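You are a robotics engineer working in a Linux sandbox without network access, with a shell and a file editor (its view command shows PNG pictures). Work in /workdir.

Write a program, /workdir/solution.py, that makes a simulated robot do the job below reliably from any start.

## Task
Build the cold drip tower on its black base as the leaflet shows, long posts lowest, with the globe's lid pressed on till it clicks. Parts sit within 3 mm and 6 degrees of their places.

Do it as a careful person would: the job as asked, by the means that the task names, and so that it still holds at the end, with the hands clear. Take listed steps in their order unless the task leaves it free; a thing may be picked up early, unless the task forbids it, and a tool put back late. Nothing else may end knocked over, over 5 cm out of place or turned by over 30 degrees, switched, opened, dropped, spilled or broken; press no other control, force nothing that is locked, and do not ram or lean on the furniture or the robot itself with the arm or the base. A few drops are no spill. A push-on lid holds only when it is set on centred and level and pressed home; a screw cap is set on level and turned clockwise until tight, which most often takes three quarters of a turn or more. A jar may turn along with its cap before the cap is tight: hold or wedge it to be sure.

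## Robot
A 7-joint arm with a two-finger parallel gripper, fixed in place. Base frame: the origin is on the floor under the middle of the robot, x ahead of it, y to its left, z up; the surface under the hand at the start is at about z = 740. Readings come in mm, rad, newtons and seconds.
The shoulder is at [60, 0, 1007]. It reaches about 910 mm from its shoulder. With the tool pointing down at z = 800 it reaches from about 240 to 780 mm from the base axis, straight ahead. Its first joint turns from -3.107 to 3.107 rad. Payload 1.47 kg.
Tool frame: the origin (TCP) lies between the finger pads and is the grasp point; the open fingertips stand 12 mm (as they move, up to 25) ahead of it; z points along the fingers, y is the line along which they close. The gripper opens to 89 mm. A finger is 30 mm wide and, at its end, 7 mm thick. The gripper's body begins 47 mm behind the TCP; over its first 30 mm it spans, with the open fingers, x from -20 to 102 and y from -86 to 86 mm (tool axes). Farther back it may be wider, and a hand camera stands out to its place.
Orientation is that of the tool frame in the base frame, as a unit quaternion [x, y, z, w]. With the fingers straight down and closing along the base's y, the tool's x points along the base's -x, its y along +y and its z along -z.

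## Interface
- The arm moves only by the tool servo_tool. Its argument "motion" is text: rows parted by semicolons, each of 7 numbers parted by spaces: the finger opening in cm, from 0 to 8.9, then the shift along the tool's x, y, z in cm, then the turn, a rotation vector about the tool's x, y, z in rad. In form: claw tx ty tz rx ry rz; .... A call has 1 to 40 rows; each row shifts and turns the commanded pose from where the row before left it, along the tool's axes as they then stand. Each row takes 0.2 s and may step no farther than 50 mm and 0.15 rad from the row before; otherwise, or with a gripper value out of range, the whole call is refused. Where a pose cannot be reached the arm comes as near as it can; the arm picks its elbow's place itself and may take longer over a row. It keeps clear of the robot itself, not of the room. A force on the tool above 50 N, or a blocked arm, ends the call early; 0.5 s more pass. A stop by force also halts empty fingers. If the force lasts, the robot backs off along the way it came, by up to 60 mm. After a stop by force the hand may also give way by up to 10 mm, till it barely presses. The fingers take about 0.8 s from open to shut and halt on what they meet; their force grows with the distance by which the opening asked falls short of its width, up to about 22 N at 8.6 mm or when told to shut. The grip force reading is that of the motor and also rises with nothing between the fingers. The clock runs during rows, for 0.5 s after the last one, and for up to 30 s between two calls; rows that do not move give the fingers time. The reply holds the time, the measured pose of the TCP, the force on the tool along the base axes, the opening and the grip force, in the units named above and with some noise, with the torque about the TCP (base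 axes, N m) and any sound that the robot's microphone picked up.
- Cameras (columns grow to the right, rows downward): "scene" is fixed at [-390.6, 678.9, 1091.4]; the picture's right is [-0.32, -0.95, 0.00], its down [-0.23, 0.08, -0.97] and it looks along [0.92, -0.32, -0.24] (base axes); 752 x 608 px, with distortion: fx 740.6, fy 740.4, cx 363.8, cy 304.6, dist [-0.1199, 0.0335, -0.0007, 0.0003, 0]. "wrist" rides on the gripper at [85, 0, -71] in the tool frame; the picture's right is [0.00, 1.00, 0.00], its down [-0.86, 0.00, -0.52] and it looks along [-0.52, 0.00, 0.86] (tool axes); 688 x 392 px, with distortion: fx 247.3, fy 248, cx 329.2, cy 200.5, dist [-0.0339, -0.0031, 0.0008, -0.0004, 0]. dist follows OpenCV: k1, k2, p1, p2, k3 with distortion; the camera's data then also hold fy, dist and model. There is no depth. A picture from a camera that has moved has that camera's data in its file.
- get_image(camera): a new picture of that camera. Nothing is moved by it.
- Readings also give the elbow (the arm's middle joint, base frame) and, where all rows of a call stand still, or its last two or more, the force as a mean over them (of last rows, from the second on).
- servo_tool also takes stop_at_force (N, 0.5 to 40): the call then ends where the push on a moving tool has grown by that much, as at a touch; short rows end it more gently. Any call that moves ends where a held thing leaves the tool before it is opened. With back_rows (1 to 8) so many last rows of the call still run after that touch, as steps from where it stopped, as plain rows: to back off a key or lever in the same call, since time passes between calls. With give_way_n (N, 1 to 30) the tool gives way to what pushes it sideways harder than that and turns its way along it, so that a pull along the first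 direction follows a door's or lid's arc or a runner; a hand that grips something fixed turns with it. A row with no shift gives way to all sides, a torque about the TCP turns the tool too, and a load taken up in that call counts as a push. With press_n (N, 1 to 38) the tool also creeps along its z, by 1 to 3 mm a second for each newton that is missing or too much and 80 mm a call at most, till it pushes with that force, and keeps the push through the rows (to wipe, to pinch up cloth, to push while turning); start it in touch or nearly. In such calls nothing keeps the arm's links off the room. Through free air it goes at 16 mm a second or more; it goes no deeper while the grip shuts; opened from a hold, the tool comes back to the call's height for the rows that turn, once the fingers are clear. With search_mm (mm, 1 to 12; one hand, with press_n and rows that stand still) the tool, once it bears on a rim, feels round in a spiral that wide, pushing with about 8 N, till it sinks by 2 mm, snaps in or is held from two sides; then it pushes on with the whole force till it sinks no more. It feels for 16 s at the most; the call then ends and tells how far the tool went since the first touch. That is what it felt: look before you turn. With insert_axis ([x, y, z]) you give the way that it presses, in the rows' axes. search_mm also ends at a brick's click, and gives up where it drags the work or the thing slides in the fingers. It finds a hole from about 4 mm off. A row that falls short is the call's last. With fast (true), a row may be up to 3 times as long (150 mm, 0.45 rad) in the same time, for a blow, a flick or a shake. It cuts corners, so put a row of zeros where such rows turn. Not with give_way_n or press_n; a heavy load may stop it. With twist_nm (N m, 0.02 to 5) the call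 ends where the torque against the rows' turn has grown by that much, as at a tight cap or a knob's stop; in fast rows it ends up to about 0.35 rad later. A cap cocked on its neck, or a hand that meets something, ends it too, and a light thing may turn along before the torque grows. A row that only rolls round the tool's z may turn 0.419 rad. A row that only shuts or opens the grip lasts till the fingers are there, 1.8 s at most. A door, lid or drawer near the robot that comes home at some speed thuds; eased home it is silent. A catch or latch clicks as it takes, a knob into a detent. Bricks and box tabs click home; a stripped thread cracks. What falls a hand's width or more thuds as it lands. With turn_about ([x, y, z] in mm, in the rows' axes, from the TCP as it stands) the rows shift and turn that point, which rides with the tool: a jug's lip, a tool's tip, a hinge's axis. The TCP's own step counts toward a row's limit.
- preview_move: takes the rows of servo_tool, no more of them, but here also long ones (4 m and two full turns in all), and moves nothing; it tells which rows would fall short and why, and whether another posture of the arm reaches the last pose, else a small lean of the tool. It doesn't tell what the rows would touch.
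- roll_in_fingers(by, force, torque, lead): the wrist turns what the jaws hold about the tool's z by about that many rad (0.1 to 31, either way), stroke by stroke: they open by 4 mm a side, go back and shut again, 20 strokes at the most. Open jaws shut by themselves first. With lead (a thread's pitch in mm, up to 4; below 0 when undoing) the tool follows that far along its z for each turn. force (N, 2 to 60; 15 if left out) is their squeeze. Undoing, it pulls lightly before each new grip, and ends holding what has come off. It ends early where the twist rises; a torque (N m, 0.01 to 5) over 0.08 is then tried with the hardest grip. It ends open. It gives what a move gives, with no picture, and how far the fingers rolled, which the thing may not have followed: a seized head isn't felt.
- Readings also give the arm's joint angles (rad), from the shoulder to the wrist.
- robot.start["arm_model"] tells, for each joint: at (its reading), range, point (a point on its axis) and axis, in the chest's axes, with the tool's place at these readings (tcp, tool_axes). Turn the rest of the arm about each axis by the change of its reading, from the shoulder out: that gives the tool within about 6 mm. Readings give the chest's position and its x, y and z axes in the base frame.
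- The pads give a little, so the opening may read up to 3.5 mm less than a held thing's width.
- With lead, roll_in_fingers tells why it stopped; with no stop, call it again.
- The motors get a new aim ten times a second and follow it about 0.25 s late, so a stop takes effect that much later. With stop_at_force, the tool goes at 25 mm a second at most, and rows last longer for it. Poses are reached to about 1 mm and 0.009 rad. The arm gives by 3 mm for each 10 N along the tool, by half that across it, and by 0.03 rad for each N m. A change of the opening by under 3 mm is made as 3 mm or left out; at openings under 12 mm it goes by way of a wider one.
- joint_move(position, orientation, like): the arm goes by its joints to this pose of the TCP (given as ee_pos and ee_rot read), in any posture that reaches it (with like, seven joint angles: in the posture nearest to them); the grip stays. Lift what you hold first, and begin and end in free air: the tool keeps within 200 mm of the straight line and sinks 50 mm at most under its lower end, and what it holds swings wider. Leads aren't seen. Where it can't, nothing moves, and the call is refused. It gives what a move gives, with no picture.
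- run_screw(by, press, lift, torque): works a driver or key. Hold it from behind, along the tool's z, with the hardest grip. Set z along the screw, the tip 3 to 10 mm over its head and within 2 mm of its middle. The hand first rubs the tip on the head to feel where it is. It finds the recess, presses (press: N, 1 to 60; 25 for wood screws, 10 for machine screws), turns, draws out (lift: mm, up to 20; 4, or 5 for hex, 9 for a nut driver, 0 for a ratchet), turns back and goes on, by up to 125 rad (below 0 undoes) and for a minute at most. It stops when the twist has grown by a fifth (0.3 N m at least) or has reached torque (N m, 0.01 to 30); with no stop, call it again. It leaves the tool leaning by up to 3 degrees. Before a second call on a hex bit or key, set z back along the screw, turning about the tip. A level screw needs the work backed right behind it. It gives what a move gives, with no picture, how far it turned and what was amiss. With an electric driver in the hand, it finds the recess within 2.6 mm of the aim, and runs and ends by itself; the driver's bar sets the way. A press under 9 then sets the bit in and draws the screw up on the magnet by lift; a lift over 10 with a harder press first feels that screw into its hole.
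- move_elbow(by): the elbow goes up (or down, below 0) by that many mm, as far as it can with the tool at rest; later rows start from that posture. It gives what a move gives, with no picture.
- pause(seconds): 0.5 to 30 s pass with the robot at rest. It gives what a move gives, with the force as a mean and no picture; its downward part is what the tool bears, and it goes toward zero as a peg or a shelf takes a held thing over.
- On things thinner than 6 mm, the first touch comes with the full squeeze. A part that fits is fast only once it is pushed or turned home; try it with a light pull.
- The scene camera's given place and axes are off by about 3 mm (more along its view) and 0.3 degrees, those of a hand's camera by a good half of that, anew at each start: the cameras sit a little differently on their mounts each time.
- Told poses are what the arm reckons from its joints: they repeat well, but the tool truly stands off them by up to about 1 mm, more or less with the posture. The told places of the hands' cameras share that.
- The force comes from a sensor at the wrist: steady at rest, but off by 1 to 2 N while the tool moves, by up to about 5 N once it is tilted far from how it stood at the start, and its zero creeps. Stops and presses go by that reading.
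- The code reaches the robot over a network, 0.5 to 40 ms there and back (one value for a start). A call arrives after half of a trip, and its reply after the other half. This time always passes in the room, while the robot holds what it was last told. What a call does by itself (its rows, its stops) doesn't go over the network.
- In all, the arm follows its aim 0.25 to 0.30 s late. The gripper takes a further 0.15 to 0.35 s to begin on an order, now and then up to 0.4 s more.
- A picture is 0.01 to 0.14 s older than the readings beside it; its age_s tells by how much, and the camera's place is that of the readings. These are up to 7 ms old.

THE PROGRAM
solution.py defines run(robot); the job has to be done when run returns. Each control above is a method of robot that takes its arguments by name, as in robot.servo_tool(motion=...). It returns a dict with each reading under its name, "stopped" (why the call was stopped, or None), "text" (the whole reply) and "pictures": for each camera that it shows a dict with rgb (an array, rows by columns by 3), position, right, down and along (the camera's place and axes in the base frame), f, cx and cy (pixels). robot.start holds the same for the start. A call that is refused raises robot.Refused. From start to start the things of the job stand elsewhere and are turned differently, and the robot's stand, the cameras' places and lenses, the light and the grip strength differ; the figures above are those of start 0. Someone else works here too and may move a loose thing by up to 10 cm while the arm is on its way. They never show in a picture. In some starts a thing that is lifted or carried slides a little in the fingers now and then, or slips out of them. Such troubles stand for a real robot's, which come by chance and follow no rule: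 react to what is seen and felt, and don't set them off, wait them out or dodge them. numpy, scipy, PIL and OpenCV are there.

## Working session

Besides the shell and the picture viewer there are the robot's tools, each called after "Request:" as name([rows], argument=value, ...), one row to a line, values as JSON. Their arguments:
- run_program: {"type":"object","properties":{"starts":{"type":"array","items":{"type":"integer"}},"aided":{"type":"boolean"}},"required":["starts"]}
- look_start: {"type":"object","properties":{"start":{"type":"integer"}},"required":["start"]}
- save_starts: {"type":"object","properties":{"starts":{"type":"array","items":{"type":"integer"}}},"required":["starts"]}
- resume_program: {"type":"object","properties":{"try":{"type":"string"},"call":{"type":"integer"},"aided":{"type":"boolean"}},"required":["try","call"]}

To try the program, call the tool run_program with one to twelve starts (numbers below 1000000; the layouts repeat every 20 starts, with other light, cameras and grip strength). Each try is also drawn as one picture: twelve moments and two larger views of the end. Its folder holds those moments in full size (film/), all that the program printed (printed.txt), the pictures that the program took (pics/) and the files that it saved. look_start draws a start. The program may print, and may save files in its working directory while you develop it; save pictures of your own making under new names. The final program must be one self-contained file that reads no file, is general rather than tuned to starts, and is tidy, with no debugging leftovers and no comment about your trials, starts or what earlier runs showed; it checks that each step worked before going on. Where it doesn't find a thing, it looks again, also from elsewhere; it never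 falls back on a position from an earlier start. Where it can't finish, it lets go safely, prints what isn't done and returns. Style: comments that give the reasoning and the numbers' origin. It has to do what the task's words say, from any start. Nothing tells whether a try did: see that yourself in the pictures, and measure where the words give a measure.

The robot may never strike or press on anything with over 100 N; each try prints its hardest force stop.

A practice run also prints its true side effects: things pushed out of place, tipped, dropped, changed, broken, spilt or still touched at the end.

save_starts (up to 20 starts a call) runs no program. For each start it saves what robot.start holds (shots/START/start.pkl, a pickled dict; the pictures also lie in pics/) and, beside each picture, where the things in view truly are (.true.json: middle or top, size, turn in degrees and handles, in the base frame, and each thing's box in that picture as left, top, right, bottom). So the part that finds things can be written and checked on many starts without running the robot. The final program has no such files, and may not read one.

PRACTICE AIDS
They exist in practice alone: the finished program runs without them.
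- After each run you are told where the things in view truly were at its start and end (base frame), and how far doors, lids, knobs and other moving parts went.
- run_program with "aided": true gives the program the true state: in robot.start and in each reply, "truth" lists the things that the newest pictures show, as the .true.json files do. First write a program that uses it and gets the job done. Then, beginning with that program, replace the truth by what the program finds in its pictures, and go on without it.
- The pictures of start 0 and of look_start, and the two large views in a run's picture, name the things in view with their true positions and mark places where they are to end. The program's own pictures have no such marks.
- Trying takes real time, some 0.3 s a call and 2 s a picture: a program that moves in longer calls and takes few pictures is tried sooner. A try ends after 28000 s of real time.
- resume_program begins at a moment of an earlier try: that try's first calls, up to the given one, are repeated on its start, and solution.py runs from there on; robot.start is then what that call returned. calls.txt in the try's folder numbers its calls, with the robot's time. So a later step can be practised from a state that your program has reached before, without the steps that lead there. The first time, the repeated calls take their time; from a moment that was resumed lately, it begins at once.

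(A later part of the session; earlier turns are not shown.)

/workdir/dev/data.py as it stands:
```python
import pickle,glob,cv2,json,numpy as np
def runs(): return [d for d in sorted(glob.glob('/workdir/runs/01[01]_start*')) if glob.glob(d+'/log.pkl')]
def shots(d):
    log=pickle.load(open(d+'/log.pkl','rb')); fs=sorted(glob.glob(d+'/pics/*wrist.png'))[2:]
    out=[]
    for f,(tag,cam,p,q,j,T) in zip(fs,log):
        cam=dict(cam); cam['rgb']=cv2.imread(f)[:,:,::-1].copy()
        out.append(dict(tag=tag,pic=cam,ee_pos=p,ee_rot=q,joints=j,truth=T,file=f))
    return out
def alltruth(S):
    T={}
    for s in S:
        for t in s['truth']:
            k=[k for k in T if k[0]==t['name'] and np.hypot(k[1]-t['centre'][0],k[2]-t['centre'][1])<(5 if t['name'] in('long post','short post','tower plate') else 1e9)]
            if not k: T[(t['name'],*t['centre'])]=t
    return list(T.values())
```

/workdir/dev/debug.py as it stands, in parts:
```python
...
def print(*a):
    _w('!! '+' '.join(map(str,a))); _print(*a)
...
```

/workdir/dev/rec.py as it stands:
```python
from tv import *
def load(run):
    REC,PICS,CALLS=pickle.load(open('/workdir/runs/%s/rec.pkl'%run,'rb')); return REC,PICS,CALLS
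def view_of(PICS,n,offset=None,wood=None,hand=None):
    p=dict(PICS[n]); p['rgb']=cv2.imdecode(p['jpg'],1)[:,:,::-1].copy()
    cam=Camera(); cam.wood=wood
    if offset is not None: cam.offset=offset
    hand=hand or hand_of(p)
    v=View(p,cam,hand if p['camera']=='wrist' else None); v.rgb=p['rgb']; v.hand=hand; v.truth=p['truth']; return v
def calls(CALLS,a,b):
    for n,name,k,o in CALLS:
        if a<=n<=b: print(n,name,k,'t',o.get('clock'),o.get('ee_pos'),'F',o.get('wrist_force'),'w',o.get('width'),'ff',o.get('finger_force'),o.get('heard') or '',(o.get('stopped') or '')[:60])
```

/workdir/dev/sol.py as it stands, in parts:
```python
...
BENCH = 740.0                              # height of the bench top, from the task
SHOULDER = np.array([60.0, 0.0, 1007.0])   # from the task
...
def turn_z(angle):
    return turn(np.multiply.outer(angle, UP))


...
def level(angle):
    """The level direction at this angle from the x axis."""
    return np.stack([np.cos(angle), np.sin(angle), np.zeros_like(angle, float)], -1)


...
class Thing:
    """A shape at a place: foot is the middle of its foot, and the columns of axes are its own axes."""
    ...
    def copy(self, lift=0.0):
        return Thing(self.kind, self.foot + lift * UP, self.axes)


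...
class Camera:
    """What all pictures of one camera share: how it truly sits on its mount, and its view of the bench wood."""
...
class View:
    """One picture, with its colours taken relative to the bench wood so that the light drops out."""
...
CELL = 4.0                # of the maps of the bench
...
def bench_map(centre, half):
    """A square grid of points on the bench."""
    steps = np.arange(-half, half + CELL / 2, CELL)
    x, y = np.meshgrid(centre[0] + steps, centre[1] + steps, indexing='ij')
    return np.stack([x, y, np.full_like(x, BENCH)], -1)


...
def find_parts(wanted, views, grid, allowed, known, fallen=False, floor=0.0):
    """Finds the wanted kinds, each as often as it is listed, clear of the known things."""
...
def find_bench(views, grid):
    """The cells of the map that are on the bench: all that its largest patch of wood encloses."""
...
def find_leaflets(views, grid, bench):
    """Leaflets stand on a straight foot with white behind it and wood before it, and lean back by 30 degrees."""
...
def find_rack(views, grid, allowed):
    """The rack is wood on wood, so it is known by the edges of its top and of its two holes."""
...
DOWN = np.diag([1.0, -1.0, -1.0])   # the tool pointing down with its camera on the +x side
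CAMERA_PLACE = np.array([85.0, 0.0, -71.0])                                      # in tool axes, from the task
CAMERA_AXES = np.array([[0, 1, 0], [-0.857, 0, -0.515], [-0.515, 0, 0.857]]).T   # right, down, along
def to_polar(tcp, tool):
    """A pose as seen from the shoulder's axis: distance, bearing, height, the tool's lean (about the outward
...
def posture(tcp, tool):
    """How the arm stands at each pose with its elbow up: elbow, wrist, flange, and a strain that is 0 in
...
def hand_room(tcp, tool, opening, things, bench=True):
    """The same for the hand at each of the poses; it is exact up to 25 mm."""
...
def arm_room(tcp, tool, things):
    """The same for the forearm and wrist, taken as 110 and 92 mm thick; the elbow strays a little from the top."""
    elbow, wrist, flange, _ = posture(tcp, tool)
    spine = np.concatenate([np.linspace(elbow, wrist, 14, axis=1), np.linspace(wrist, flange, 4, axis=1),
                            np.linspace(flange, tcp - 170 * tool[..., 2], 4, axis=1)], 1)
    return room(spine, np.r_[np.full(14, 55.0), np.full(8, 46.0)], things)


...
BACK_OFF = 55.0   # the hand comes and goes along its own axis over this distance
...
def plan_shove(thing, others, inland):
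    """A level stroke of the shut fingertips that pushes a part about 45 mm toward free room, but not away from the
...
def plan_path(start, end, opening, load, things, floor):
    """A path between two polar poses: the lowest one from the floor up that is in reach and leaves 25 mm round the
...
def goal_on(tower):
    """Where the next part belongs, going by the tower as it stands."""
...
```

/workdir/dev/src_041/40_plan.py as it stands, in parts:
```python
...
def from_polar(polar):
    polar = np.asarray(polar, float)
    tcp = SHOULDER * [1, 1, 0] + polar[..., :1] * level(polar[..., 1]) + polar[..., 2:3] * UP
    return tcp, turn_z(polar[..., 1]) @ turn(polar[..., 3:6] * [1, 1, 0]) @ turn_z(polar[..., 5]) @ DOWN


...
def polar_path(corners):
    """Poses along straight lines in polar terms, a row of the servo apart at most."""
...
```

View /workdir/dev/t.png

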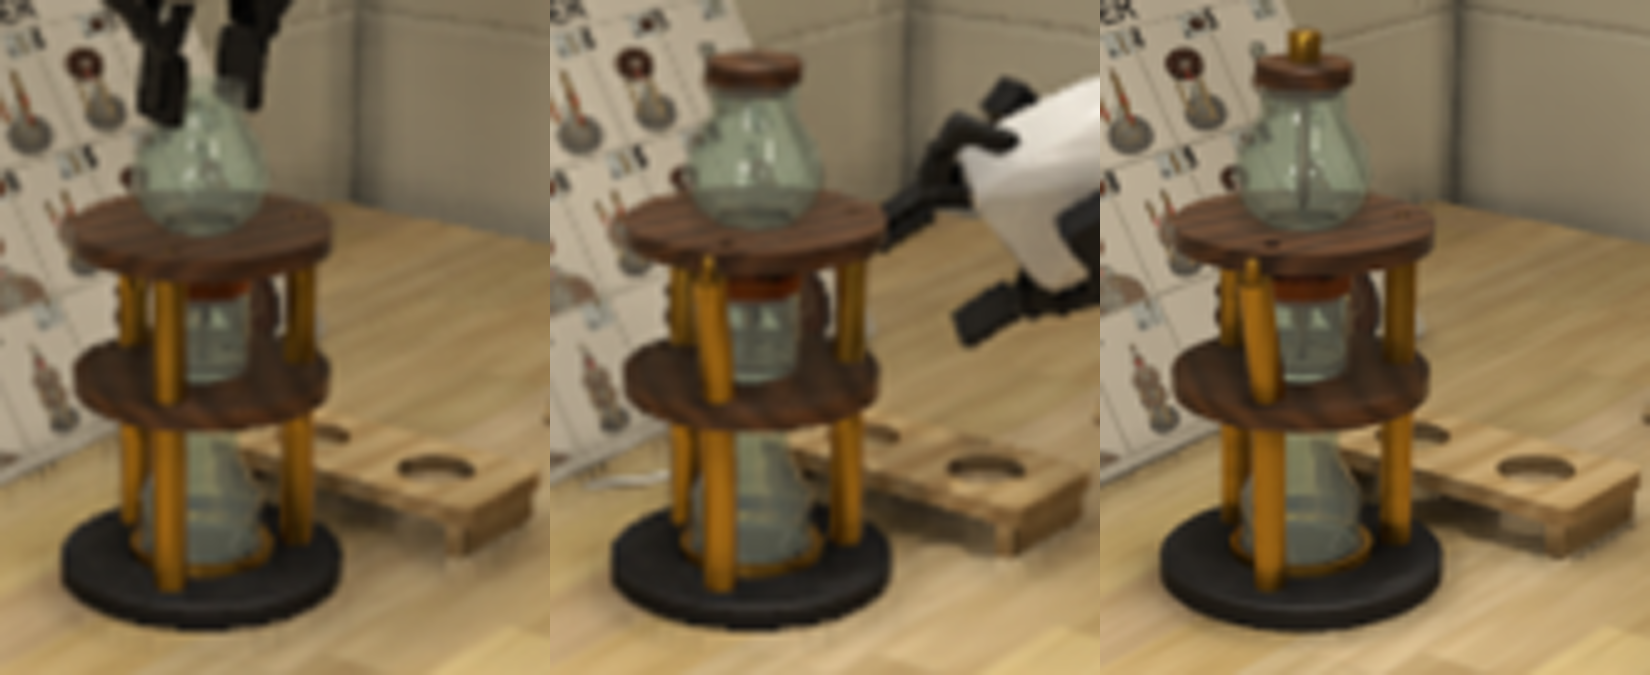

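```bash
cd /workdir && cat src/00_head.py src/30_find.py
```

```text
"""Builds the cold drip tower in the leaflet's order.

The parts are found by their colours in the wrist camera's pictures and measured by fitting their
outlines. For each part a grasp is chosen that is in reach and clear of all else, both where the part
stands and at the tower. Each part is set down by touch and then checked by its depth and by sight.
Lengths are in mm, angles in rad and forces in N.
"""
import collections
import copy
import functools
import itertools

import cv2
import numpy as np
from scipy import ndimage, signal
from scipy.spatial.transform import Rotation

BENCH = 740.0                              # height of the bench top, from the task
SHOULDER = np.array([60.0, 0.0, 1007.0])   # from the task
UP = np.array([0.0, 0.0, 1.0])


class Trouble(Exception):
    """A step did not work out; the text says what was seen or felt."""


def unit(v):
    return v / np.maximum(np.linalg.norm(v, axis=-1, keepdims=True), 1e-9)


def turn(vector):
    return Rotation.from_rotvec(vector).as_matrix()


def turn_z(angle):
    return turn(np.multiply.outer(angle, UP))


def turn_between(a, b):
    """The shortest turn that takes direction a to direction b, as a rotation vector."""
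    axis = np.cross(a, b)
    size = np.linalg.norm(axis)
    return axis / size * np.arctan2(size, a @ b) if size > 1e-9 else np.array([np.pi * (a @ b < 0), 0, 0])


def wrap(angle, period=2 * np.pi):
    return (angle + period / 2) % period - period / 2


def ramp(x, zero, one):
    return np.clip((x - zero) / (one - zero), 0, 1)


def level(angle):
    """The level direction at this angle from the x axis."""
    return np.stack([np.cos(angle), np.sin(angle), np.zeros_like(angle, float)], -1)


def flat_gap(a, b):
    return float(np.hypot(a[0] - b[0], a[1] - b[1]))


def without(things, *gone):
    return [thing for thing in things if thing not in gone]


# ------------------------------------------------------------------------------------- finding things

CELL = 4.0                # of the maps of the bench
SEEN, SURE = 0.22, 0.42   # a part scores 0.35 to 0.8 where it is, and under 0.15 where there is nothing

# How each kind can come to rest, as (tilt in degrees, height of its lowest point over the bench). Posts stand
# on a 10 mm board, the rod 6 mm up in its stand, and glass may sit in the rack, on a plate or lean on something.
RESTS = {
    'base': [(0, 0)], 'plate': [(0, 0)],
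    'long post': [(0, 10)], 'short post': [(0, 10)], 'rod': [(0, 6)],
    'lid': [(0, 0)], 'spreader': [(0, 0)], 'disc': [(0, 0)],
    'carafe': [(0, 0), (90, 0)],
    'cylinder': [(0, 0), (0, 6), (25, 0), (70, 0)],
    'globe': [(0, 0), (0, 13), (25, 0), (59, 0)],
}
# The further rests of parts that have been dropped or knocked: on their sides or heads, leaning on an edge, or on
# top of the posts' board or a plate (10 and 12 mm high) or the rack (34 mm).
FALLEN = {
    'long post': [(0, 0), (90, 0), (90, 11), (70, 0), (110, 0)],
    'short post': [(0, 0), (90, 0), (90, 11), (70, 0), (110, 0)],
    'rod': [(86, 0), (86, 11)],
    'lid': [(0, 11), (0, 34), (30, 0), (90, 0), (180, 0)], 'spreader': [(0, 11), (0, 34), (30, 0), (90, 0), (180, 0)],
    'disc': [(0, 11), (0, 34)], 'carafe': [(106, 0)], 'cylinder': [(90, 0)],
}


def vote(views, stuff, points):
    """The share of the views that show this stuff at each point."""
    yes, asked = np.zeros(points.shape[:-1]), np.full(points.shape[:-1], 0.1 * len(views))
    for view in views:
        pixels, seen = view.project(points)
        weight = seen * (sample(view.telling(stuff), pixels) / 255)
        yes += np.minimum(sample(view.stuffs[stuff], pixels) / 255, weight)
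        asked += weight
    return yes / asked


def bench_map(centre, half):
    """A square grid of points on the bench."""
    steps = np.arange(-half, half + CELL / 2, CELL)
    x, y = np.meshgrid(centre[0] + steps, centre[1] + steps, indexing='ij')
    return np.stack([x, y, np.full_like(x, BENCH)], -1)


def peaks(score, apart, least, most):
    """The cells of a map's highest separate peaks."""
    tops = np.argwhere((score == ndimage.maximum_filter(score, 2 * int(apart / CELL) + 1)) & (score > least))
    return [tuple(cell) for cell in sorted(tops, key=lambda cell: -score[tuple(cell)])[:most]]


def round_mean(layer, radius):
    size = 2 * int(radius / CELL) + 1
    disc = cv2.getStructuringElement(cv2.MORPH_ELLIPSE, (size, size)).astype(float)
    return cv2.filter2D(layer, -1, disc / disc.sum(), borderType=cv2.BORDER_CONSTANT)


def likeness(thing, views, others):
    """From 0 to 1, how well the thing's silhouette and the patch of its colour cover each other."""
    both, either = 0.0, 100.0
    for view in views:
        if not view.project(thing.middle)[1]:
            continue
        eye = view.pose()[0]
        away = np.linalg.norm(thing.heart - eye)
        own = view.silhouette(thing, thing.shape.bare)
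        rim = cv2.dilate(own, np.ones((3, 3), np.uint8), iterations=int(7 * view.focal[0] / away) + 1)
        x, y, w, h = cv2.boundingRect(rim)
        box = np.s_[y:y + h, x:x + w]
        weight = view.telling(thing.shape.stuff)[box] / 255.0 * rim[box]
        for other in others:
            if other is thing or other.shape.stuff == 'wood':
                continue
            apart = np.linalg.norm(np.cross(unit(thing.middle - eye), other.middle - eye))
            if apart < other.span + thing.span * np.linalg.norm(other.middle - eye) / away:
                covered = view.silhouette(other, other.shape.bare)[box] > 0
                if np.linalg.norm(other.middle - eye) < away and other.shape.stuff != 'glass':
                    weight[covered] = 0
                elif other.shape.stuff == thing.shape.stuff:
                    weight[covered & (own[box] == 0)] = 0
        colour = np.minimum(view.stuffs[thing.shape.stuff][box] / 255.0, weight)
        both += (colour * own[box]).sum()
        either += np.where(own[box], weight, colour).sum()
    if thing.kind == 'disc' and thing.tilt > 1.5:   # on its side only about a quarter of it looks like steel
        return min(4 * both / either, 0.6)
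    return both / either


def presence(thing, views, others):
    """From 0 to 1, how well both the edges and the colours in the views speak for a thing just where it is."""
    outlines = [Edges(thing, view, others, 2) for view in views]
    sure = [edges.pull(np.zeros(len(edges.points)), 1.2)[1] for edges in outlines]
    return float(np.sqrt(sum(map(np.sum, sure)) / max(sum(map(len, sure)), 20) * likeness(thing, views, others)))


def overlaps(thing, other):
    """Whether two things would fill much of the same room."""
    if np.linalg.norm(thing.middle - other.middle) > thing.span + other.span:
        return False
    points = thing.shape.skin(8)
    if thing.shape.radius < 10:   # all the skin of a post can lie on that of another
        points = np.r_[points, points * [0, 0, 1]]
    depth = -other.distance(thing.place(points)).min()
    allowed = 5 if other.kind == 'base' else min(7, max(thing.shape.radius, other.shape.radius) / 3)
    return depth > allowed or np.linalg.norm(thing.middle - other.middle) < 15


def find_yaw(thing, views):
    """Turns a base or plate so that its three pins or holes fall where the ring through them changes colour."""
    angles = np.radians(np.arange(0, 360, 2))
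    ring = thing.place(56 * level(angles) + (24 if thing.kind == 'base' else 12) * UP)
    change = np.zeros(len(angles))
    for view in views:
        seen = view.shows(ring)
        if seen.sum() > 40:
            mixes = sample(view.mixes, view.project(ring)[0])
            around = ndimage.median_filter(mixes, (15, 1), mode='wrap')
            change += seen * np.minimum(np.linalg.norm(mixes - around, axis=1), 3)
    change = ndimage.uniform_filter1d(change.reshape(3, -1).sum(0), 3, mode='wrap')
    thing.axes = thing.axes @ turn_z(angles[np.argmax(change)])


def find_shaft(rod, views, tilts):
    """Turns a rod about its knob to where a thin line of steel leaves that at one of these tilts, if there is one."""
    axes = np.array([turn(tilt * level(np.radians(np.arange(0, 360, 2)))) for tilt in tilts])
    knob = rod.heart
    steel = vote(views, 'steel', knob - np.arange(15, 80, 4)[:, None] * axes[:, :, None, :, 2]).mean(-1)
    line = steel - ndimage.median_filter(steel, (1, 25), mode='wrap')   # broad grey, such as paper, drops out
    if line.max() > 0.18:
        rod.axes = axes[np.unravel_index(np.argmax(line), line.shape)]
        rod.foot += knob - rod.heart
    return line.max() > 0.18


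def settle(thing, views, others, reaches=(8, 4, 3)):
    """Fits a thing that rests somewhere, and gives the share of its outline that lies on edges."""
    heights = BENCH + np.array([0] + [lift for tilt, lift in RESTS[thing.kind] if not tilt])
    yaw = 0.05 * thing.shape.keyed
    if thing.shape.stuff != 'glass' and thing.tilt < 0.1 and np.abs(heights - thing.foot[2]).min() < 0.5:
        return fit([(thing, freedom(5, 0, 0, yaw))], views, others, reaches)[0]
    support = fit([(thing, freedom(5, 3, 0.15, 0.2))], views, others, reaches)[0]
    if 0.1 < thing.tilt < np.pi - 0.15:   # glass on its 8 mm spout falls over before it leans this far
        return support
    thing.shift(np.r_[0, 0, 0, turn_between(thing.axis, UP * np.sign(thing.axis[2]))])
    heights = heights + thing.shape.height * (thing.tilt > 1)
    rest = heights[np.argmin(np.abs(heights - thing.foot[2]))]
    known = abs(rest - thing.foot[2]) < 5
    thing.foot[2] = rest if known else thing.foot[2]
    return fit([(thing, freedom(3, 0 if known else 2, 0, yaw))], views, others, (4, 3))[0]


def rated(thing, views, others):
    """Fits a thing and gives it a score from 0 to 1."""
    thing.score = np.sqrt(settle(thing, views, others) * likeness(thing, views, others))
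    return thing


def with_best_lean(glass, views, others):
    """The bulk of the globe or the cylinder, round a point 47 mm up, shows far better than the way it leans.
    So all leans about that point are tried, 10 degrees apart."""
    leans = [tilt * level(bearing) for tilt in np.radians(np.arange(10, 70, 10))
             for bearing in np.arange(0, 2 * np.pi, np.radians(10) / np.sin(tilt))]
    trials = [Thing(glass.kind, glass.foot + 47 * (glass.axis - axes[:, 2]), axes) for axes in turn(leans)]
    trial = rated(max(trials, key=lambda trial: likeness(trial, views, others)), views, others)
    return max(rated(glass, views, others), trial, key=lambda thing: thing.score)


def with_best_end(post, views, others):
    """The long sides of a lying post fix all but its place along its axis and which end is which."""
    trials = [Thing(post.kind, post.middle + slide * post.axis - axes[:, 2] * post.shape.height / 2, axes)
              for axes in (post.axes, post.axes @ turn([np.pi, 0, 0])) for slide in np.arange(-51, 52, 3)]
    return rated(max(trials, key=lambda trial: presence(trial, views, others)), views, others)


def candidates(kind, rests, views, grid, allowed, others, most):
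    """Fitted poses of this kind, each with a score, at so many of the spots that show its colour."""
    shape = SHAPES[kind]
    marks = shape.skin(shape.radius / 2.5)
    marks = marks[marks[:, 2] >= shape.bare]
    heart = marks.mean(0)
    marks = (marks[::len(marks) // 70 + 1] - heart) * 0.93
    poses = []   # for each rest: the axes that it can have, and the height of the heart
    for tilt, lift in rests:
        axes = turn(np.radians(tilt) * level(np.linspace(0, 2 * np.pi, 16 if tilt else 1, endpoint=False)))
        poses.append((axes, BENCH + lift - ((shape.skin(5) - heart) @ axes[0].T)[:, 2].min()))
    score = np.zeros(allowed.shape)
    for height in {round(height / 10) * 10 for _, height in poses}:
        layer = np.zeros(allowed.shape)
        layer[allowed] = vote(views, shape.stuff, grid[allowed] + (height - BENCH) * UP)
        for other in others:
            if other.shape.stuff == shape.stuff:
                layer[other.distance(grid + (height - BENCH) * UP) < 4] = 0
        score = np.maximum(score, round_mean(layer, shape.radius))
    nudges = (bench_map([0, 0], 12) - BENCH * UP).reshape(-1, 3)
    found = []
    for cell in peaks(score * allowed, max(shape.radius, 20), 0.15, most):
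        trials = []
        for axes, height in poses:
            hearts = grid[cell] + (height - BENCH) * UP + nudges[::1 if len(axes) == 1 else 2]
            shares = vote(views, shape.stuff, hearts[:, None, None] + marks @ axes.transpose(0, 2, 1)).mean(-1)
            best = shares.max(0)
            bearings = np.flatnonzero((best >= np.roll(best, 1)) & (best >= np.roll(best, -1)))
            for j in bearings[np.argsort(-best[bearings])][:2]:
                trials.append((best[j], Thing(kind, hearts[np.argmax(shares[:, j])] - axes[j] @ heart, axes[j])))
        for share, thing in trials:
            if share > max(0.2, max(share for share, _ in trials) - 0.12):
                if shape.keyed:
                    settle(thing, views, others, (8,))
                    find_yaw(thing, views)
                if shape.bare and thing.tilt > 0.1 and not find_shaft(thing, views, [thing.tilt]):
                    continue
                found.append(rated(thing, views, others))
    return found


def fallen_discs(views, spots, others):
    """On its side, at 119 degrees, the disc mirrors the bench. Only its stem and the top of its rim gleam, as a T."""
    top = np.array([0, 23.0, 1.5])
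    rim = 23 * level(np.radians(np.arange(45, 136, 7.5))) + 1.5 * UP
    gleams = np.r_[np.outer(np.arange(12, 35, 3), UP), rim] - top
    beside = np.array([(x, 0, z) for x in (-14, 14) for z in (20, 35)] + [(x, 32, 1.5) for x in (-12, 0, 12)]) - top
    axes = turn_z(np.radians(np.arange(0, 360, 10))) @ turn([np.radians(119), 0, 0])
    tops = spots + 41 * UP
    tops = tops[np.argsort(-vote(views, 'steel', tops))[:600]]
    on, off = (vote(views, 'steel', tops[:, None, None] + marks @ axes.transpose(0, 2, 1)).mean(-1)
               for marks in (gleams, beside))
    score, found = on - off, []
    while score.max() > 0.15 and len(found) < 6:
        i, j = np.unravel_index(np.argmax(score), score.shape)
        found.append(rated(Thing('disc', tops[i] - axes[j] @ top, axes[j]), views, others))
        score[np.ix_(np.linalg.norm(tops - tops[i], axis=1) < 25, axes[:, :, 2] @ axes[j, :, 2] > 0.6)] = 0
    return [disc for disc in found if disc.tilt > 1.5]


def leaning_plate(views, spots, others, floor):
    """A plate that stands on its edge on the bench, or has caught on the posts over a floor of the tower, is
    sought all over, then in ever finer steps, where most of it and least of a ring round it falls on walnut."""
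    own = [view.ignoring([other for other in others if other.shape.stuff == 'walnut']) for view in views]
    ring = level(np.linspace(0, 2 * np.pi, 16, endpoint=False))
    marks = np.r_[66 * ring, 46 * ring[::2], 26 * ring[::4], 80 * ring]
    weights = np.where(np.linalg.norm(marks, axis=1) < 71, 1.0, -1.0)

    def best_of(poses):
        """A pose is the middle's place, the lowest edge's height over the bench and a turn about a level axis."""
        tilts = np.linalg.norm(poses[:, 3:], axis=1)
        middles = poses[:, :3] + np.outer(BENCH + 71 * np.sin(tilts) + 6 * np.abs(np.cos(tilts)), UP)
        axes = turn(np.c_[poses[:, 3:], 0 * tilts])
        i = np.argmax(vote(own, 'walnut', middles[:, None] + marks @ axes.transpose(0, 2, 1)) @ weights)
        return poses[i], Thing('plate', middles[i] - 6 * axes[i, :, 2], axes[i])

    walnut = np.max([vote(own, 'walnut', spots + (floor + height) * UP) for height in (20, 45, 70)], 0)
    places = np.unique(np.round(spots[np.argsort(-walnut)[:1500], :2] / 16), axis=0) * 16
    lifts = floor + np.arange(0, 130, 21) if floor else [0]
    leans = np.concatenate([tilt * ring[:, :2] for tilt in (0.3, 0.8, 1.3)])
    pose, plate = best_of(np.array([[*place, lift, *lean] for place in places for lift in lifts for lean in leans]))
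    steps = np.array(list(itertools.product((-1, 0, 1), repeat=5))) * [8, 8, 8 * bool(floor), 0.12, 0.12]
    for scale in (1, 1, 1, 0.5, 0.5, 0.25):
        pose, plate = best_of(pose + scale * steps)
    settle(plate, views, others, (8, 4))
    find_yaw(plate, views)
    return [plate] if rated(plate, views, others).score > SURE else []


# Kinds that could be taken for one another are sought together. Large parts come before the small ones of the
# same colour, and glass, which is the faintest, comes last.
GROUPS = [['base'], ['plate'], ['long post', 'short post'], ['rod'], ['lid'], ['spreader'], ['disc'],
          ['carafe', 'cylinder', 'globe']]


def find_parts(wanted, views, grid, allowed, known, fallen=False, floor=0.0):
    """Finds the wanted kinds, each as often as it is listed, clear of the known things."""
    bases = [thing for thing in known if thing.kind == 'base']

    def rank(thing):
        """The kit is laid out within about 450 mm of its base; what stands farther off may be other people's."""
        return thing.score * (1 - 0.4 * ramp(flat_gap(thing.foot, bases[0].foot), 480, 650) if bases else 1)

    found = []
    for group in GROUPS:
        missing = [kind for kind in wanted if kind in group]
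        pool = []
        for kind in dict.fromkeys(missing):
            rests = [(tilt, floor + lift) for tilt, lift in RESTS[kind] + FALLEN.get(kind, []) * fallen]
            paper = [thing for thing in known if thing.kind == 'leaflet' and kind == 'disc']   # it is as grey as steel
            own = [view.ignoring(paper) for view in views] if paper else views
            pool += candidates(kind, rests, own, grid, allowed, known + found, 2 * len(missing) + 2)
            if fallen and kind == 'disc' and allowed.any() and not floor:
                pool += fallen_discs(own, grid[allowed], known + found)
            if fallen and kind == 'plate' and allowed.any():
                pool += leaning_plate(own, grid[allowed], known + found, floor)
        for thing in sorted(pool, key=rank, reverse=True):
            if rank(thing) > 0.3 and thing.kind in missing and not any(
                    overlaps(thing, other) for other in known + found if other.shape.stuff != 'wood'):
                missing.remove(thing.kind)
                found.append(thing)
    for i, thing in enumerate(found):
        if thing.kind == 'globe':
            found[i] = with_best_lean(thing, views, without(known + found, thing))
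        elif thing.kind.endswith('post') and thing.tilt > 0.5:
            found[i] = with_best_end(thing, views, without(known + found, thing))
    return found


def best_match(template, angles, allowed):
    """The score, cell and angle at which a template fits best. template(u, v, angle) gives pairs of a map and
    its weights, for offsets u along and v across the angle."""
    offsets = bench_map([0, 0], 260) - BENCH * UP
    best = (-np.inf, None, None)
    for angle in angles:
        pairs = template(offsets @ level(angle), offsets @ level(angle + np.pi / 2), angle)
        score = sum(cv2.filter2D(np.float32(layer), -1, np.float32(weights), borderType=cv2.BORDER_CONSTANT)
                    for layer, weights in pairs)
        cell = np.unravel_index(np.argmax(np.where(allowed, score, -np.inf)), score.shape)
        best = max(best, (score[cell], cell, angle), key=lambda match: match[0])
    return best


def find_bench(views, grid):
    """The cells of the map that are on the bench: all that its largest patch of wood encloses."""
    wood = ndimage.binary_opening(round_mean(vote(views, 'wood', grid), 10) > 0.55, iterations=3)
    labels, count = ndimage.label(wood)
    if not count:
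        return wood
    cells = np.argwhere(labels == 1 + np.argmax(np.bincount(labels.ravel())[1:]))
    return cv2.fillConvexPoly(np.zeros(wood.shape, np.uint8), cv2.convexHull(cells[:, ::-1].astype(np.int32)), 1) > 0


def find_leaflets(views, grid, bench):
    """Leaflets stand on a straight foot with white behind it and wood before it, and lean back by 30 degrees."""
    wood = vote(views, 'wood', grid)
    white = ndimage.grey_closing(vote(views, 'steel', grid), 9) * (1 - wood)
    leaflets = []

    def template(u, v, _):
        along = np.abs(u) < 210
        behind, before = along & (v > 0) & (v < 50), along & (v < 0) & (v > -30)
        ends = (np.abs(np.abs(u) - 230) < 20) & (v > 0) & (v < 50)
        return [(white, (behind * 1.0 - before - ends) / behind.sum()), (wood, -1.0 * behind / behind.sum())]

    allowed = ndimage.binary_erosion(bench, iterations=8)   # the grey floor behind the bench's edge looks much the same
    for _ in range(2):
        score, cell, angle = best_match(template, np.radians(np.arange(0, 360, 5)), allowed)
        if score < 0.3:
            break
        score, cell, angle = best_match(template, angle + np.radians(np.arange(-3, 4)), allowed)
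        leaflets.append(Thing('leaflet', grid[cell], turn_z(angle) @ turn([-np.radians(28), 0, 0])))
        allowed &= np.linalg.norm(grid - grid[cell], axis=-1) > 400
    return leaflets


def find_rack(views, grid, allowed):
    """The rack is wood on wood, so it is known by the edges of its top and of its two holes."""
    top = grid + SHAPES['rack'].height * UP
    slopes, count = np.zeros((2,) + allowed.shape), np.zeros(allowed.shape)
    for view in views:
        pixels, seen = view.project(top)
        seen = ndimage.binary_erosion(seen & (sample(view.open, pixels) > 200))
        light = sample(view.mixes, pixels)[..., 2]
        slopes += seen * np.tanh(np.array(np.gradient(light)) / 0.6)
        count += seen
    slopes /= count + 1

    def template(u, v, angle):
        # The top is lighter than the shadow round it and in its holes.
        holes = np.hypot(np.abs(u) - 45, v) - 23
        lit = ramp(np.minimum(np.minimum(95 - np.abs(u), 42.5 - np.abs(v)), holes), -3, 3)
        weights = np.array(np.gradient(lit)) * np.where(holes < 10, 2, 1)
        return zip(slopes, weights / np.abs(weights).sum())

    score, cell, angle = best_match(template, np.radians(np.arange(0, 180, 5)), allowed)
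    score, cell, angle = best_match(template, angle + np.radians(np.arange(-3, 4)), allowed)
    return [Thing('rack', grid[cell], turn_z(angle))] if score > 0.2 else []
```

```bash
cd /workdir && cat src/[0-9]*.py > dev/sol.py && cat dev/tv.py | head -60 && cat > dev/t60.py <<'E'
from tv import *
import json,glob
D='/workdir/runs/041_start400/pics/'
cam=Camera()
def V(n,opening=89):
    p=json.load(open(D+'%03d_wrist.json'%n)); p['rgb']=cv2.imread(D+'%03d_wrist.png'%n)[:,:,::-1].copy()
    axes=Rotation.from_matrix(np.c_[p['right'],p['down'],p['along']]).as_matrix()
    tool=Rotation.from_matrix(axes@CAMERA_AXES.T).as_matrix(); tcp=np.array(p['position'])-tool@CAMERA_PLACE
    v=View(p,cam,(tcp,tool,opening)); v.hand=(tcp,tool); return v
first=[V(n) for n in (4,6,9)]
views=[V(n) for n in (11,14,16,19,21,24,26,29)]
cam.wood=np.median([v.wood for v in views],0)
base=Thing('base',[493,339,740],turn_z(np.radians(35)))
bearing=to_polar(base.foot,DOWN)[1]
grid=bench_map(SHOULDER+480*level(bearing),680); bench=find_bench(views,grid)
fur=find_leaflets(views,grid,bench)
for leaflet in fur:
    under=(grid-leaflet.foot)@turn_z(leaflet.yaw); bench&=(np.abs(under[...,0])>230)|(under[...,1]<0)
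fur+=find_rack(views,grid,bench)
fur+=[Thing('rod stand',[711,67,740])]
tower=[base]
while len(tower)<15: tower.append(goal_on(tower))
vs=[V(n) for n in (334,336,338,340)]
g=bench_map([600,350],200)
rod=find_parts(['rod'],vs,g,np.ones(g.shape[:2],bool),fur+tower,True)[0]
print([(t.kind,t.foot,np.degrees(t.yaw)) for t in fur]); print(rod.foot,rod.heart,rod.score)
inland=grid[CELL*ndimage.distance_transform_edt(bench)>40]
dump=lambda t:(t.kind,t.foot,t.axes)
pickle.dump(dict(fur=[dump(t) for t in fur],tower=[dump(t) for t in tower],rod=dump(rod),inland=inland,start=V(347).hand),open('/workdir/dev/s400.pkl','wb'))
E
cd dev && python3 t60.py && cat > t61.py <<'E'
from tv import *
S=pickle.load(open('/workdir/dev/s400.pkl','rb')); fur=[Thing(*t) for t in S['fur']]; tower=[Thing(*t) for t in S['tower']]; rod=Thing(*S['rod'])
others=fur+tower
np.set_printoptions(precision=2,suppress=True,linewidth=200)
st=plan_shove(rod,others,S['inland']); print(st)
first,tool,last=st
print('polar',to_polar(first,tool),last-first)
def show(tcp,tool):
    for p,t in zip(tcp,tool):
        e,w,f,s=posture(p,t)
        print(p,'hand %.1f tower %.1f arm %.1f'%(hand_room(p[None],t[None],0,others)[0],hand_room(p[None],t[None],0,tower,bench=False)[0],arm_room(p[None],t[None],tower)[0]),'strain %.2f'%s,e,w)
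pl,to=plan_path(to_polar(*S['start']),to_polar(first-BACK_OFF*tool[:,2],tool),89,[],others+[rod],BENCH+135)
show(pl,to); print('in'); 
pts=np.r_[np.linspace(first-BACK_OFF*tool[:,2],first,4),np.linspace(first,last,4),np.linspace(last,last-BACK_OFF*tool[:,2],4)]
show(pts,[tool]*12)
E
python3 t61.py
```

```text
import sys; sys.path.insert(0,'/workdir/dev')
from data import *; from sol import *; from mont import mont
np.set_printoptions(precision=2,suppress=True,linewidth=170)
NAMES={'tower base':'base','small carafe':'carafe','long post':'long post','short post':'short post','tower plate':'plate','grounds cylinder':'cylinder','filter disc':'disc','drip spreader':'spreader','water globe':'globe','globe lid':'lid','drip valve rod':'rod'}
RC=np.array([[0,1,0],[-0.8572,0,-0.515],[-0.515,0,0.8572]])
def hand_of(p,w=88.8):
    R=Rotation.from_matrix(np.array([p['right'],p['down'],p['along']]).T@RC).as_matrix(); return np.array(p['position'])-R@[85,0,-71.],R,w
def mkviews(pics,cam=None,w=88.8):
    cam=cam or Camera()
    if cam.wood is None: cam.wood=np.median([View(p,cam).wood for p in pics[:3]],0)
    V=[View(p,cam,hand_of(p,w)) for p in pics]
    for v,p in zip(V,pics): v.rgb=p['rgb']
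    return V
def thing_of(t):
    k=NAMES[t['name']]; H=SHAPES[k].height
    x=Thing(k,[t['centre'][0],t['centre'][1],t['foot_top_z'][0]],turn_z(np.radians(t['yaw']+90))); x.t=t; return x
def loadpic(f):
    p=json.load(open(f[:-4]+'.json')); p['rgb']=cv2.imread(f)[:,:,::-1].copy(); return p
def draw(v,things,others=None,sc=3,around=None,half=60):
    im=cv2.resize(v.rgb[:,:,::-1],None,fx=sc,fy=sc,interpolation=cv2.INTER_CUBIC).copy()
    cs,_=cv2.findContours(v.open,cv2.RETR_LIST,cv2.CHAIN_APPROX_SIMPLE); cv2.drawContours(im,[c*sc for c in cs],-1,(255,128,0),1)
    for t in things:
        if isinstance(t.shape,Block):
            c=np.array([[x,y,z] for x in(-1,1) for y in(-1,1) for z in(0,2)])*t.shape.half
            for i in range(8):
                for j in range(i):
                    if bin(i^j).count('1')==1:
                        uv,ok=v.project(t.place(np.linspace(c[i],c[j],40)))
                        for p in uv[ok]: cv2.circle(im,tuple(((p+.5)*sc).astype(int).tolist()),1,(255,0,255),-1)
            continue
        if not v.project(t.middle,margin=-40)[1]: continue
        e=Edges(t,v,things if others is None else others,3); uv=v.project(e.points)[0]; s=e.pull(np.zeros(len(uv)),1.0)[1]
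        for p,q in zip(uv,s): cv2.circle(im,tuple(((p+.5)*sc).astype(int).tolist()),1,(0,int(255*min(1,q*1.5)),int(255*(1-min(1,q*1.5)))),-1)
    if around is not None:
        u=((v.project(around)[0])*sc).astype(int); im=cv2.getRectSubPix(im,(2*half*sc,2*half*sc),(float(u[0]),float(u[1])))
    return im
[('leaflet', array([745.95, 343.9 , 740.  ]), np.float64(-43.000000000000036)), ('rack', array([581.95, 223.9 , 740.  ]), np.float64(45.00000000000001)), ('rod stand', array([711.,  67., 740.]), np.float64(0.0))]
[611.9  461.6  739.35] [611.39 373.29 750.33] 0.5768836083582789
(array([603.73, 389.06, 776.72]), array([[ 0.54,  0.74, -0.4 ],
       [ 0.77, -0.24,  0.59],
       [ 0.34, -0.63, -0.7 ]]), array([628.73, 345.76, 776.72]))
polar [668.59   0.62 776.72   0.8   -0.02   0.47] [ 25.  -43.3   0. ]
[ 501.97  237.32 1134.47] hand 370.2 tower 99.0 arm 57.4 strain 0.00 [ 127.86   10.4  1296.68] [ 473.99   63.46 1323.61]
[ 501.97  237.32 1134.47] hand 370.2 tower 99.0 arm 57.4 strain 0.00 [ 127.86   10.4  1296.68] [ 473.99   63.46 1323.61]
[ 501.97  237.32 1134.47] hand 370.2 tower 99.0 arm 57.4 strain 0.00 [ 127.86   10.4  1296.68] [ 473.99   63.46 1323.61]
[ 514.1   247.91 1108.52] hand 344.9 tower 99.0 arm 57.4 strain 0.00 [ 146.     15.01 1291.61] [ 491.88   75.37 1299.64]
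[ 526.1   258.67 1082.58] hand 53.5 tower 53.5 arm 57.4 strain 0.00 [ 165.07   20.44 1284.79] [ 509.69   87.47 1275.47]
[ 537.98  269.61 1056.63] hand 35.3 tower 35.3 arm 57.4 strain 0.00 [ 184.78   26.62 1275.97] [ 527.39   99.73 1251.08]
[ 549.73  280.73 1030.68] hand 31.3 tower 31.3 arm 57.4 strain 0.00 [ 204.85   33.48 1264.92] [ 544.97  112.11 1226.46]
[ 561.35  292.02 1004.74] hand 23.1 tower 23.1 arm 57.4 strain 0.00 [ 224.98   40.91 1251.4 ] [ 562.41  124.58 1201.58]
[572.83 303.48 978.79] hand 8.0 tower 8.0 arm 57.4 strain 0.00 [ 244.91   48.78 1235.15] [ 579.71  137.11 1176.42]
[584.18 315.12 952.84] hand -1.3 tower -1.3 arm 43.4 strain 0.00 [ 264.36   56.97 1215.84] [ 596.84  149.65 1150.94]
[595.39 326.93 926.89] hand 13.0 tower 13.0 arm 34.9 strain 0.00 [ 283.1    65.32 1192.98] [ 613.8   162.13 1125.11]
[606.46 338.91 900.95] hand 11.9 tower 11.9 arm 33.9 strain 0.25 [ 300.87   73.65 1165.7 ] [ 630.57  174.47 1098.85]
[617.39 351.06 875.  ] hand 19.8 tower 19.8 arm 33.7 strain 0.54 [ 317.41   81.76 1132.22] [ 647.18  186.5  1072.02]
[617.39 351.06 875.  ] hand 19.8 tower 19.8 arm 33.7 strain 0.54 [ 317.41   81.76 1132.22] [ 647.18  186.5  1072.02]
[621.62 353.73 845.02] hand 34.5 tower 34.5 arm 25.3 strain 0.59 [ 324.19   85.01 1114.7 ] [ 651.47  190.32 1042.99]
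[625.85 356.39 815.04] hand 27.1 tower 27.1 arm 24.7 strain 0.66 [ 330.68   88.08 1094.17] [ 655.76  193.86 1013.72]
in
[625.85 356.39 815.04] hand 27.1 tower 27.1 arm 24.7 strain 0.66 [ 330.68   88.08 1094.17] [ 655.76  193.86 1013.72]
[618.48 367.28 802.27] hand 18.1 tower 18.1 arm 24.8 strain 0.61 [ 328.69   93.78 1094.4 ] [ 648.45  205.38 1001.46]
[611.11 378.17 789.49] hand 11.8 tower 11.8 arm 24.8 strain 0.55 [ 326.92   99.59 1093.38] [641.13 216.82 989.12]
[603.73 389.06 776.72] hand 10.1 tower 11.5 arm 24.8 strain 0.51 [ 325.31  105.51 1091.27] [633.81 228.19 976.72]
[603.73 389.06 776.72] hand 10.1 tower 11.5 arm 24.8 strain 0.51 [ 325.31  105.51 1091.27] [633.81 228.19 976.72]
[612.07 374.63 776.72] hand 10.1 tower 18.9 arm 24.8 strain 0.56 [ 329.13   99.   1086.94] [642.19 214.16 977.04]
[620.4  360.19 776.72] hand 8.9 tower 26.9 arm 24.7 strain 0.62 [ 332.95   92.46 1081.66] [650.56 200.04 977.29]
[628.73 345.76 776.72] hand 5.4 tower 33.5 arm 24.8 strain 0.69 [ 336.76   85.87 1075.24] [658.92 185.82 977.46]
[628.73 345.76 776.72] hand 5.4 tower 33.5 arm 24.8 strain 0.69 [ 336.76   85.87 1075.24] [658.92 185.82 977.46]
[636.11 334.87 789.49] hand 9.3 tower 41.7 arm 24.7 strain 0.75 [ 338.66   80.1  1074.5 ] [666.21 174.24 989.69]
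[643.48 323.98 802.27] hand 10.6 tower 50.2 arm 24.7 strain 0.81 [ 340.84   74.4  1071.95] [ 673.49  162.53 1001.81]
[650.85 313.09 815.04] hand 16.9 tower 99.0 arm 24.7 strain 0.89 [ 343.4    68.76 1066.88] [ 680.77  150.61 1013.76]
```

```bash
cd /workdir/dev && cat > t62.py <<'E'
from tv import *
S=pickle.load(open('/workdir/dev/s400.pkl','rb')); fur=[Thing(*t) for t in S['fur']]; tower=[Thing(*t) for t in S['tower']]; rod=Thing(*S['rod'])
others=fur+tower
first,tool,last=plan_shove(rod,others,S['inland'])
start,end=to_polar(*S['start']),to_polar(first-BACK_OFF*tool[:,2],tool); things=others+[rod]
def raised(polar, height, ease):
    polar = polar.copy(); polar[2] = max(polar[2], height); polar[3:5] *= ease
    while polar[0] > 300 and np.linalg.norm(posture(*from_polar(polar))[1] - SHOULDER) > 625: polar[0] -= 10
    return polar
import time
for opening in (89,0):
  for height in [875,1135,1170,1205]:
    for ease in (1,.4):
        t0=time.time()
        tcp,tl=polar_path([start, raised(start, height, 1), raised(start, height, ease),raised(end, height, ease), raised(end, height, 1), end])
        h=hand_room(tcp,tl,opening,things); a=arm_room(tcp,tl,things)
        print(opening,height,ease,'%.3f'%(time.time()-t0),raised(end,height,1)[:3],np.minimum(h,a).round().astype(int), posture(tcp,tl)[3].max())
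E
python3 t62.py; cat mc.py; cat drops.py | head -80; cat mkworlds.py | head -40
```

```text
89 875 1 0.009 [658.73   0.56 875.  ] [57 57 57 57 57 47 22  8 12  9 -2 -4  4  4  9 13] 0.6645138553406861
89 875 0.4 0.007 [658.73   0.56 875.  ] [57 57 57 57 57 57 57 47 18  2  4  7 -6 -5 -3 -3  0  2  4  9 13] 0.6645138553406861
89 1135 1 0.013 [ 578.73    0.56 1135.  ] [57 57 57 57 57 57 57 57 57 57 57 57 57 57 57 52 22 10 11 11 -6 -2  6 13] 0.6645138553406861
89 1135 0.4 0.014 [ 578.73    0.56 1135.  ] [57 57 57 57 57 57 57 56 52 49 47 45 43 42 41 50 57 57 57 57 52 22 10 11 11 -6 -2  6 13] 0.6645138553406861
89 1170 1 0.015 [ 558.73    0.56 1170.  ] [57 57 57 57 57 57 57 57 57 57 57 57 57 57 57 57 54 22  6  8 11 -6 -4  5 13] 0.6645138553406861
89 1170 0.4 0.016 [ 558.73    0.56 1170.  ] [57 57 57 57 57 57 57 57 53 51 48 46 44 42 40 49 57 57 57 57 57 54 22  6  8 11 -6 -4  5 13] 0.6645138553406861
89 1205 1 0.018 [ 528.73    0.56 1205.  ] [57 57 57 57 57 57 57 57 57 57 57 57 57 57 57 57 57 57 56 24 -1  3  6 -6 -6  4 13] 0.6645138553406861
89 1205 0.4 0.019 [ 528.73    0.56 1205.  ] [57 57 57 57 57 57 57 57 57 55 53 51 48 46 44 42 51 57 57 57 57 57 57 56 24 -1  3  6 -6 -6  4 13] 0.6645138553406861
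0 875 1 0.007 [658.73   0.56 875.  ] [57 57 57 57 54 35 31 23  8 -1 13 12 20 20 25 25] 0.6645138553406861
0 875 0.4 0.007 [658.73   0.56 875.  ] [57 57 57 57 57 57 57 50 38 32 17  7 11  3 10 12 14 17 20 25 25] 0.6645138553406861
0 1135 1 0.013 [ 578.73    0.56 1135.  ] [57 57 57 57 57 57 57 57 57 57 57 57 57 57 54 33 32 29  9  9 12 13 26 25] 0.6645138553406861
0 1135 0.4 0.014 [ 578.73    0.56 1135.  ] [57 57 57 57 57 57 57 56 52 49 47 45 43 42 41 50 57 57 57 54 33 32 29  9  9 12 13 26 25] 0.6645138553406861
0 1170 1 0.015 [ 558.73    0.56 1170.  ] [57 57 57 57 57 57 57 57 57 57 57 57 57 57 57 53 31 27 26  8  5 11 12 26 25] 0.6645138553406861
0 1170 0.4 0.016 [ 558.73    0.56 1170.  ] [57 57 57 57 57 57 57 57 53 51 48 46 44 42 40 49 57 57 57 57 53 31 27 26  8  5 11 12 26 25] 0.6645138553406861
0 1205 1 0.018 [ 528.73    0.56 1205.  ] [57 57 57 57 57 57 57 57 57 57 57 57 57 57 57 57 57 53 29 20 19  5  0  8 10 26 25] 0.6645138553406861
0 1205 0.4 0.019 [ 528.73    0.56 1205.  ] [57 57 57 57 57 57 57 57 57 55 53 51 48 46 44 42 51 57 57 57 57 57 53 29 20 19  5  0  8 10 26 25] 0.6645138553406861
# Monte Carlo: a part dropped at a random place on its way; can the planner get it onto the tower?
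from t12 import *
import copy,collections,re
TILTS={'carafe':[106,106,0],'long post':[90],'short post':[90],'plate':[0],'cylinder':[70,70,90],'disc':[0,119],'spreader':[0],'lid':[0],'globe':[20,59],'rod':[86]}
def states(n):
    """scene before each step, with the part that goes there"""
    f='/tmp/mc_%d.pkl'%n
    dump=lambda ts:[(t.kind,t.foot.copy(),t.axes.copy()) for t in ts]
    import os
    if not os.path.exists(f):
        sc=scene_of(W[n]); out=[]
        while len(sc.tower)<len(STEPS):
            thing,stance,place=sc.next_move(); sc.loose.remove(thing)
            if place: sc.loose.append(place); sc.set_aside.append(thing.kind); sc.foreseen=False
            else: out.append((dump([thing]),dump(sc.loose),dump(sc.tower))); sc.tower.append(goal_on(sc.tower))
        pickle.dump(out,open(f,'wb'))
    return pickle.load(open(f,'rb'))
def dropped(n,step,seed):
    rng=np.random.default_rng(seed); sc=scene_of(W[n]); (t,),loose,tower=states(n)[step]
    t=Thing(*t); sc.loose=[Thing(*x) for x in loose]; sc.tower=[Thing(*x) for x in tower]; sc.foreseen=True
    for _ in range(300):
        p=t.foot+rng.random()*(sc.tower[0].foot-t.foot)+rng.normal(size=3)*60; tilt=rng.choice(TILTS[t.kind])
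        x=Thing(t.kind,[0,0,0],turn(np.radians(tilt)*level(rng.random()*6.283))@turn_z(rng.random()*6.283)); x.foot+=p-x.middle
        pts=x.place(x.shape.skin(4)); x.foot[2]+=BENCH-pts[:,2].min()
        for lift in (0,10.5) if t.kind.endswith('post') or t.kind=='rod' else (0,):
            y=x.copy(lift)
            if lift and not any(o.kind=='post stand' and flat_gap(o.foot,y.middle)<38 for o in sc.furniture): continue
            pts=y.place(y.shape.skin(4))
            if min(o.distance(pts).min() for o in sc.things())>0.2: sc.loose.append(y); return sc,y,tilt,lift
    return None,None,None,None
def solve(sc):
    n0=len(sc.tower); out=[]
    for _ in range(7):
        thing,stance,place=sc.next_move()
        if stance is None:
            p=plan_shove(thing,sc.things(thing),sc.inland)
            if not p: return False,out+['NO %s'%thing.kind]
            thing.foot+=.9*(p[2]-p[0]); out.append('shove'); continue
        sc.loose.remove(thing)
        if place is None:
            out.append('%.1f'%stance.cost); sc.tower.append(goal_on(sc.tower))
            if not any(t.tilt>0.1 and t.kind==thing.kind for t in sc.loose) : return True,out
        else:
            out.append('aside %s %.1f tilt %.0f'%(thing.kind,stance.cost,np.degrees(place.tilt))); sc.set_aside.append(thing.kind); sc.foreseen=False
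            sc.loose.append(Thing(place.kind,np.r_[place.middle[:2],BENCH]) if 0.1<place.tilt<0.87 else place)
    return False,out
if __name__=='__main__':
    stat=collections.defaultdict(list); pat=sys.argv[1]; reps=int(sys.argv[2])
    for n in [n for n in sorted(W) if n!=12 and n%2==int(sys.argv[3])]:
        for step in range(15):
            kind=STEPS[step+1][0]
            if not re.search(pat,kind): continue
            for r in range(reps):
                sc,y,tilt,lift=dropped(n,step,n*1000+step*10+r)
                if sc is None: continue
                t0=time.time(); ok,out=solve(sc); stat[kind,tilt,lift].append((ok,sum('aside' in o for o in out),max([float(x) for o in out for x in re.findall(r'\d+\.\d',o)] or [0])))
                if not ok or 'shove' in out or '-v' in sys.argv: print(n,step,r,kind,tilt,lift,'r %.0f tower %.0f'%(flat_gap(y.middle,SHOULDER),flat_gap(y.middle,sc.tower[0].foot)),ok,out,'%.0fs'%(time.time()-t0),flush=True)
    for k,v in sorted(stat.items()): print(k,sum(x[0] for x in v),'/',len(v),'asides %.1f'%np.mean([x[1] for x in v]),'worst',sorted(x[2] for x in v)[-5:])
# the look-again after each drop, as offline cases
from rec import *
import glob,re,os
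def cases(pattern):
    for run in sorted(glob.glob('/workdir/runs/'+pattern)):
        if not os.path.exists(run+'/rec.pkl'): continue
        run=run.split('/')[-1]; L=open('/workdir/runs/%s/log.txt'%run).read()
        kinds=re.findall(r'Setback: the (.*) slipped out',L)
        if not kinds: continue
        R,P,C=load(run)
        ends=[]; last=0
        for l in L.splitlines():
            t=l.split()
            if t and t[0].isdigit(): last=int(t[0])
            if 'slipped out' in l: ends.append(last)
        for kind,n in zip(kinds,ends):
            r=[r for r in R if r['pic']<=n][-1]
            ks=[k for k in sorted(P) if k>n][:7]
            views=[view_of(P,k,r['offset'],r['wood']) for k in ks]
            known=[Thing(*t) for t in r['things']]
            hand=[o for m,_,_,o in C if m>n and 'ee_pos' in o][0]
            tr=[t for v in views for t in (v.truth['things'] if isinstance(v.truth,dict) else v.truth or []) if NAMES.get(t['name'])==kind and not any(k.kind==kind and np.linalg.norm(k.middle-t['centre'])<8 for k in known)]
            yield run,kind,ks,views,known,np.r_[hand['ee_pos'][:2],760],(tr[-1] if tr else None)
if __name__=='__main__':
    import time
    for run,kind,ks,views,known,point,t in cases(sys.argv[1]):
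        if len(sys.argv)>2 and not re.search(sys.argv[2],kind): continue
        grid=bench_map(point,200); t0=time.time()
        f=find_parts([kind],views[:4],grid,np.ones(grid.shape[:2],bool),known,True)
        print(run,ks[0],kind,'true',t and (t['centre'],t['tilt']),'moved %.0f'%flat_gap(point,t['centre']) if t else '','|',*['%.2f err %s tilt %.0f'%(x.score,(x.middle-(t['centre'] if t else 0)).round(),np.degrees(x.tilt)) for x in f],'%.0fs'%(time.time()-t0),flush=True)
from tv import *
KIT=['base','carafe']+['long post','short post']*3+['plate']*2+['cylinder','disc','spreader','globe','lid','rod']
W={}
for d in runs():
    S=shots(d)[:8]; V=mkviews([s['pic'] for s in S]); TT=alltruth(S)
    b=[t for t in TT if t['name']=='tower base'][0]['centre']
    grid=bench_map(b,680); bench=find_bench(V,grid); L=find_leaflets(V,grid,bench)
    for l in L:
        q=(grid-l.foot)@turn_z(l.yaw); bench&=~((abs(q[...,0])<230)&(q[...,1]>0))
    F=find_parts(['base','plate','plate'],V,grid,bench,L); fit([(f,freedom(3,0,0,.05)) for f in F],V,F,mount=freedom(1.2,2.5,.003,.003)); F+=find_parts([k for k in KIT if k not in('base','plate')],V,grid,bench,L+F); R=find_rack(V,grid,bench)
    W[int(d[-3:])-100]=dict(parts=[(t.kind,t.foot,t.axes) for t in F],furn=[(t.kind,t.foot,t.axes) for t in L+R],grid=grid,bench=bench,wood=vote(V,'wood',grid)); print(d,len(F),flush=True)
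pickle.dump(W,open('worlds.pkl','wb'))
```

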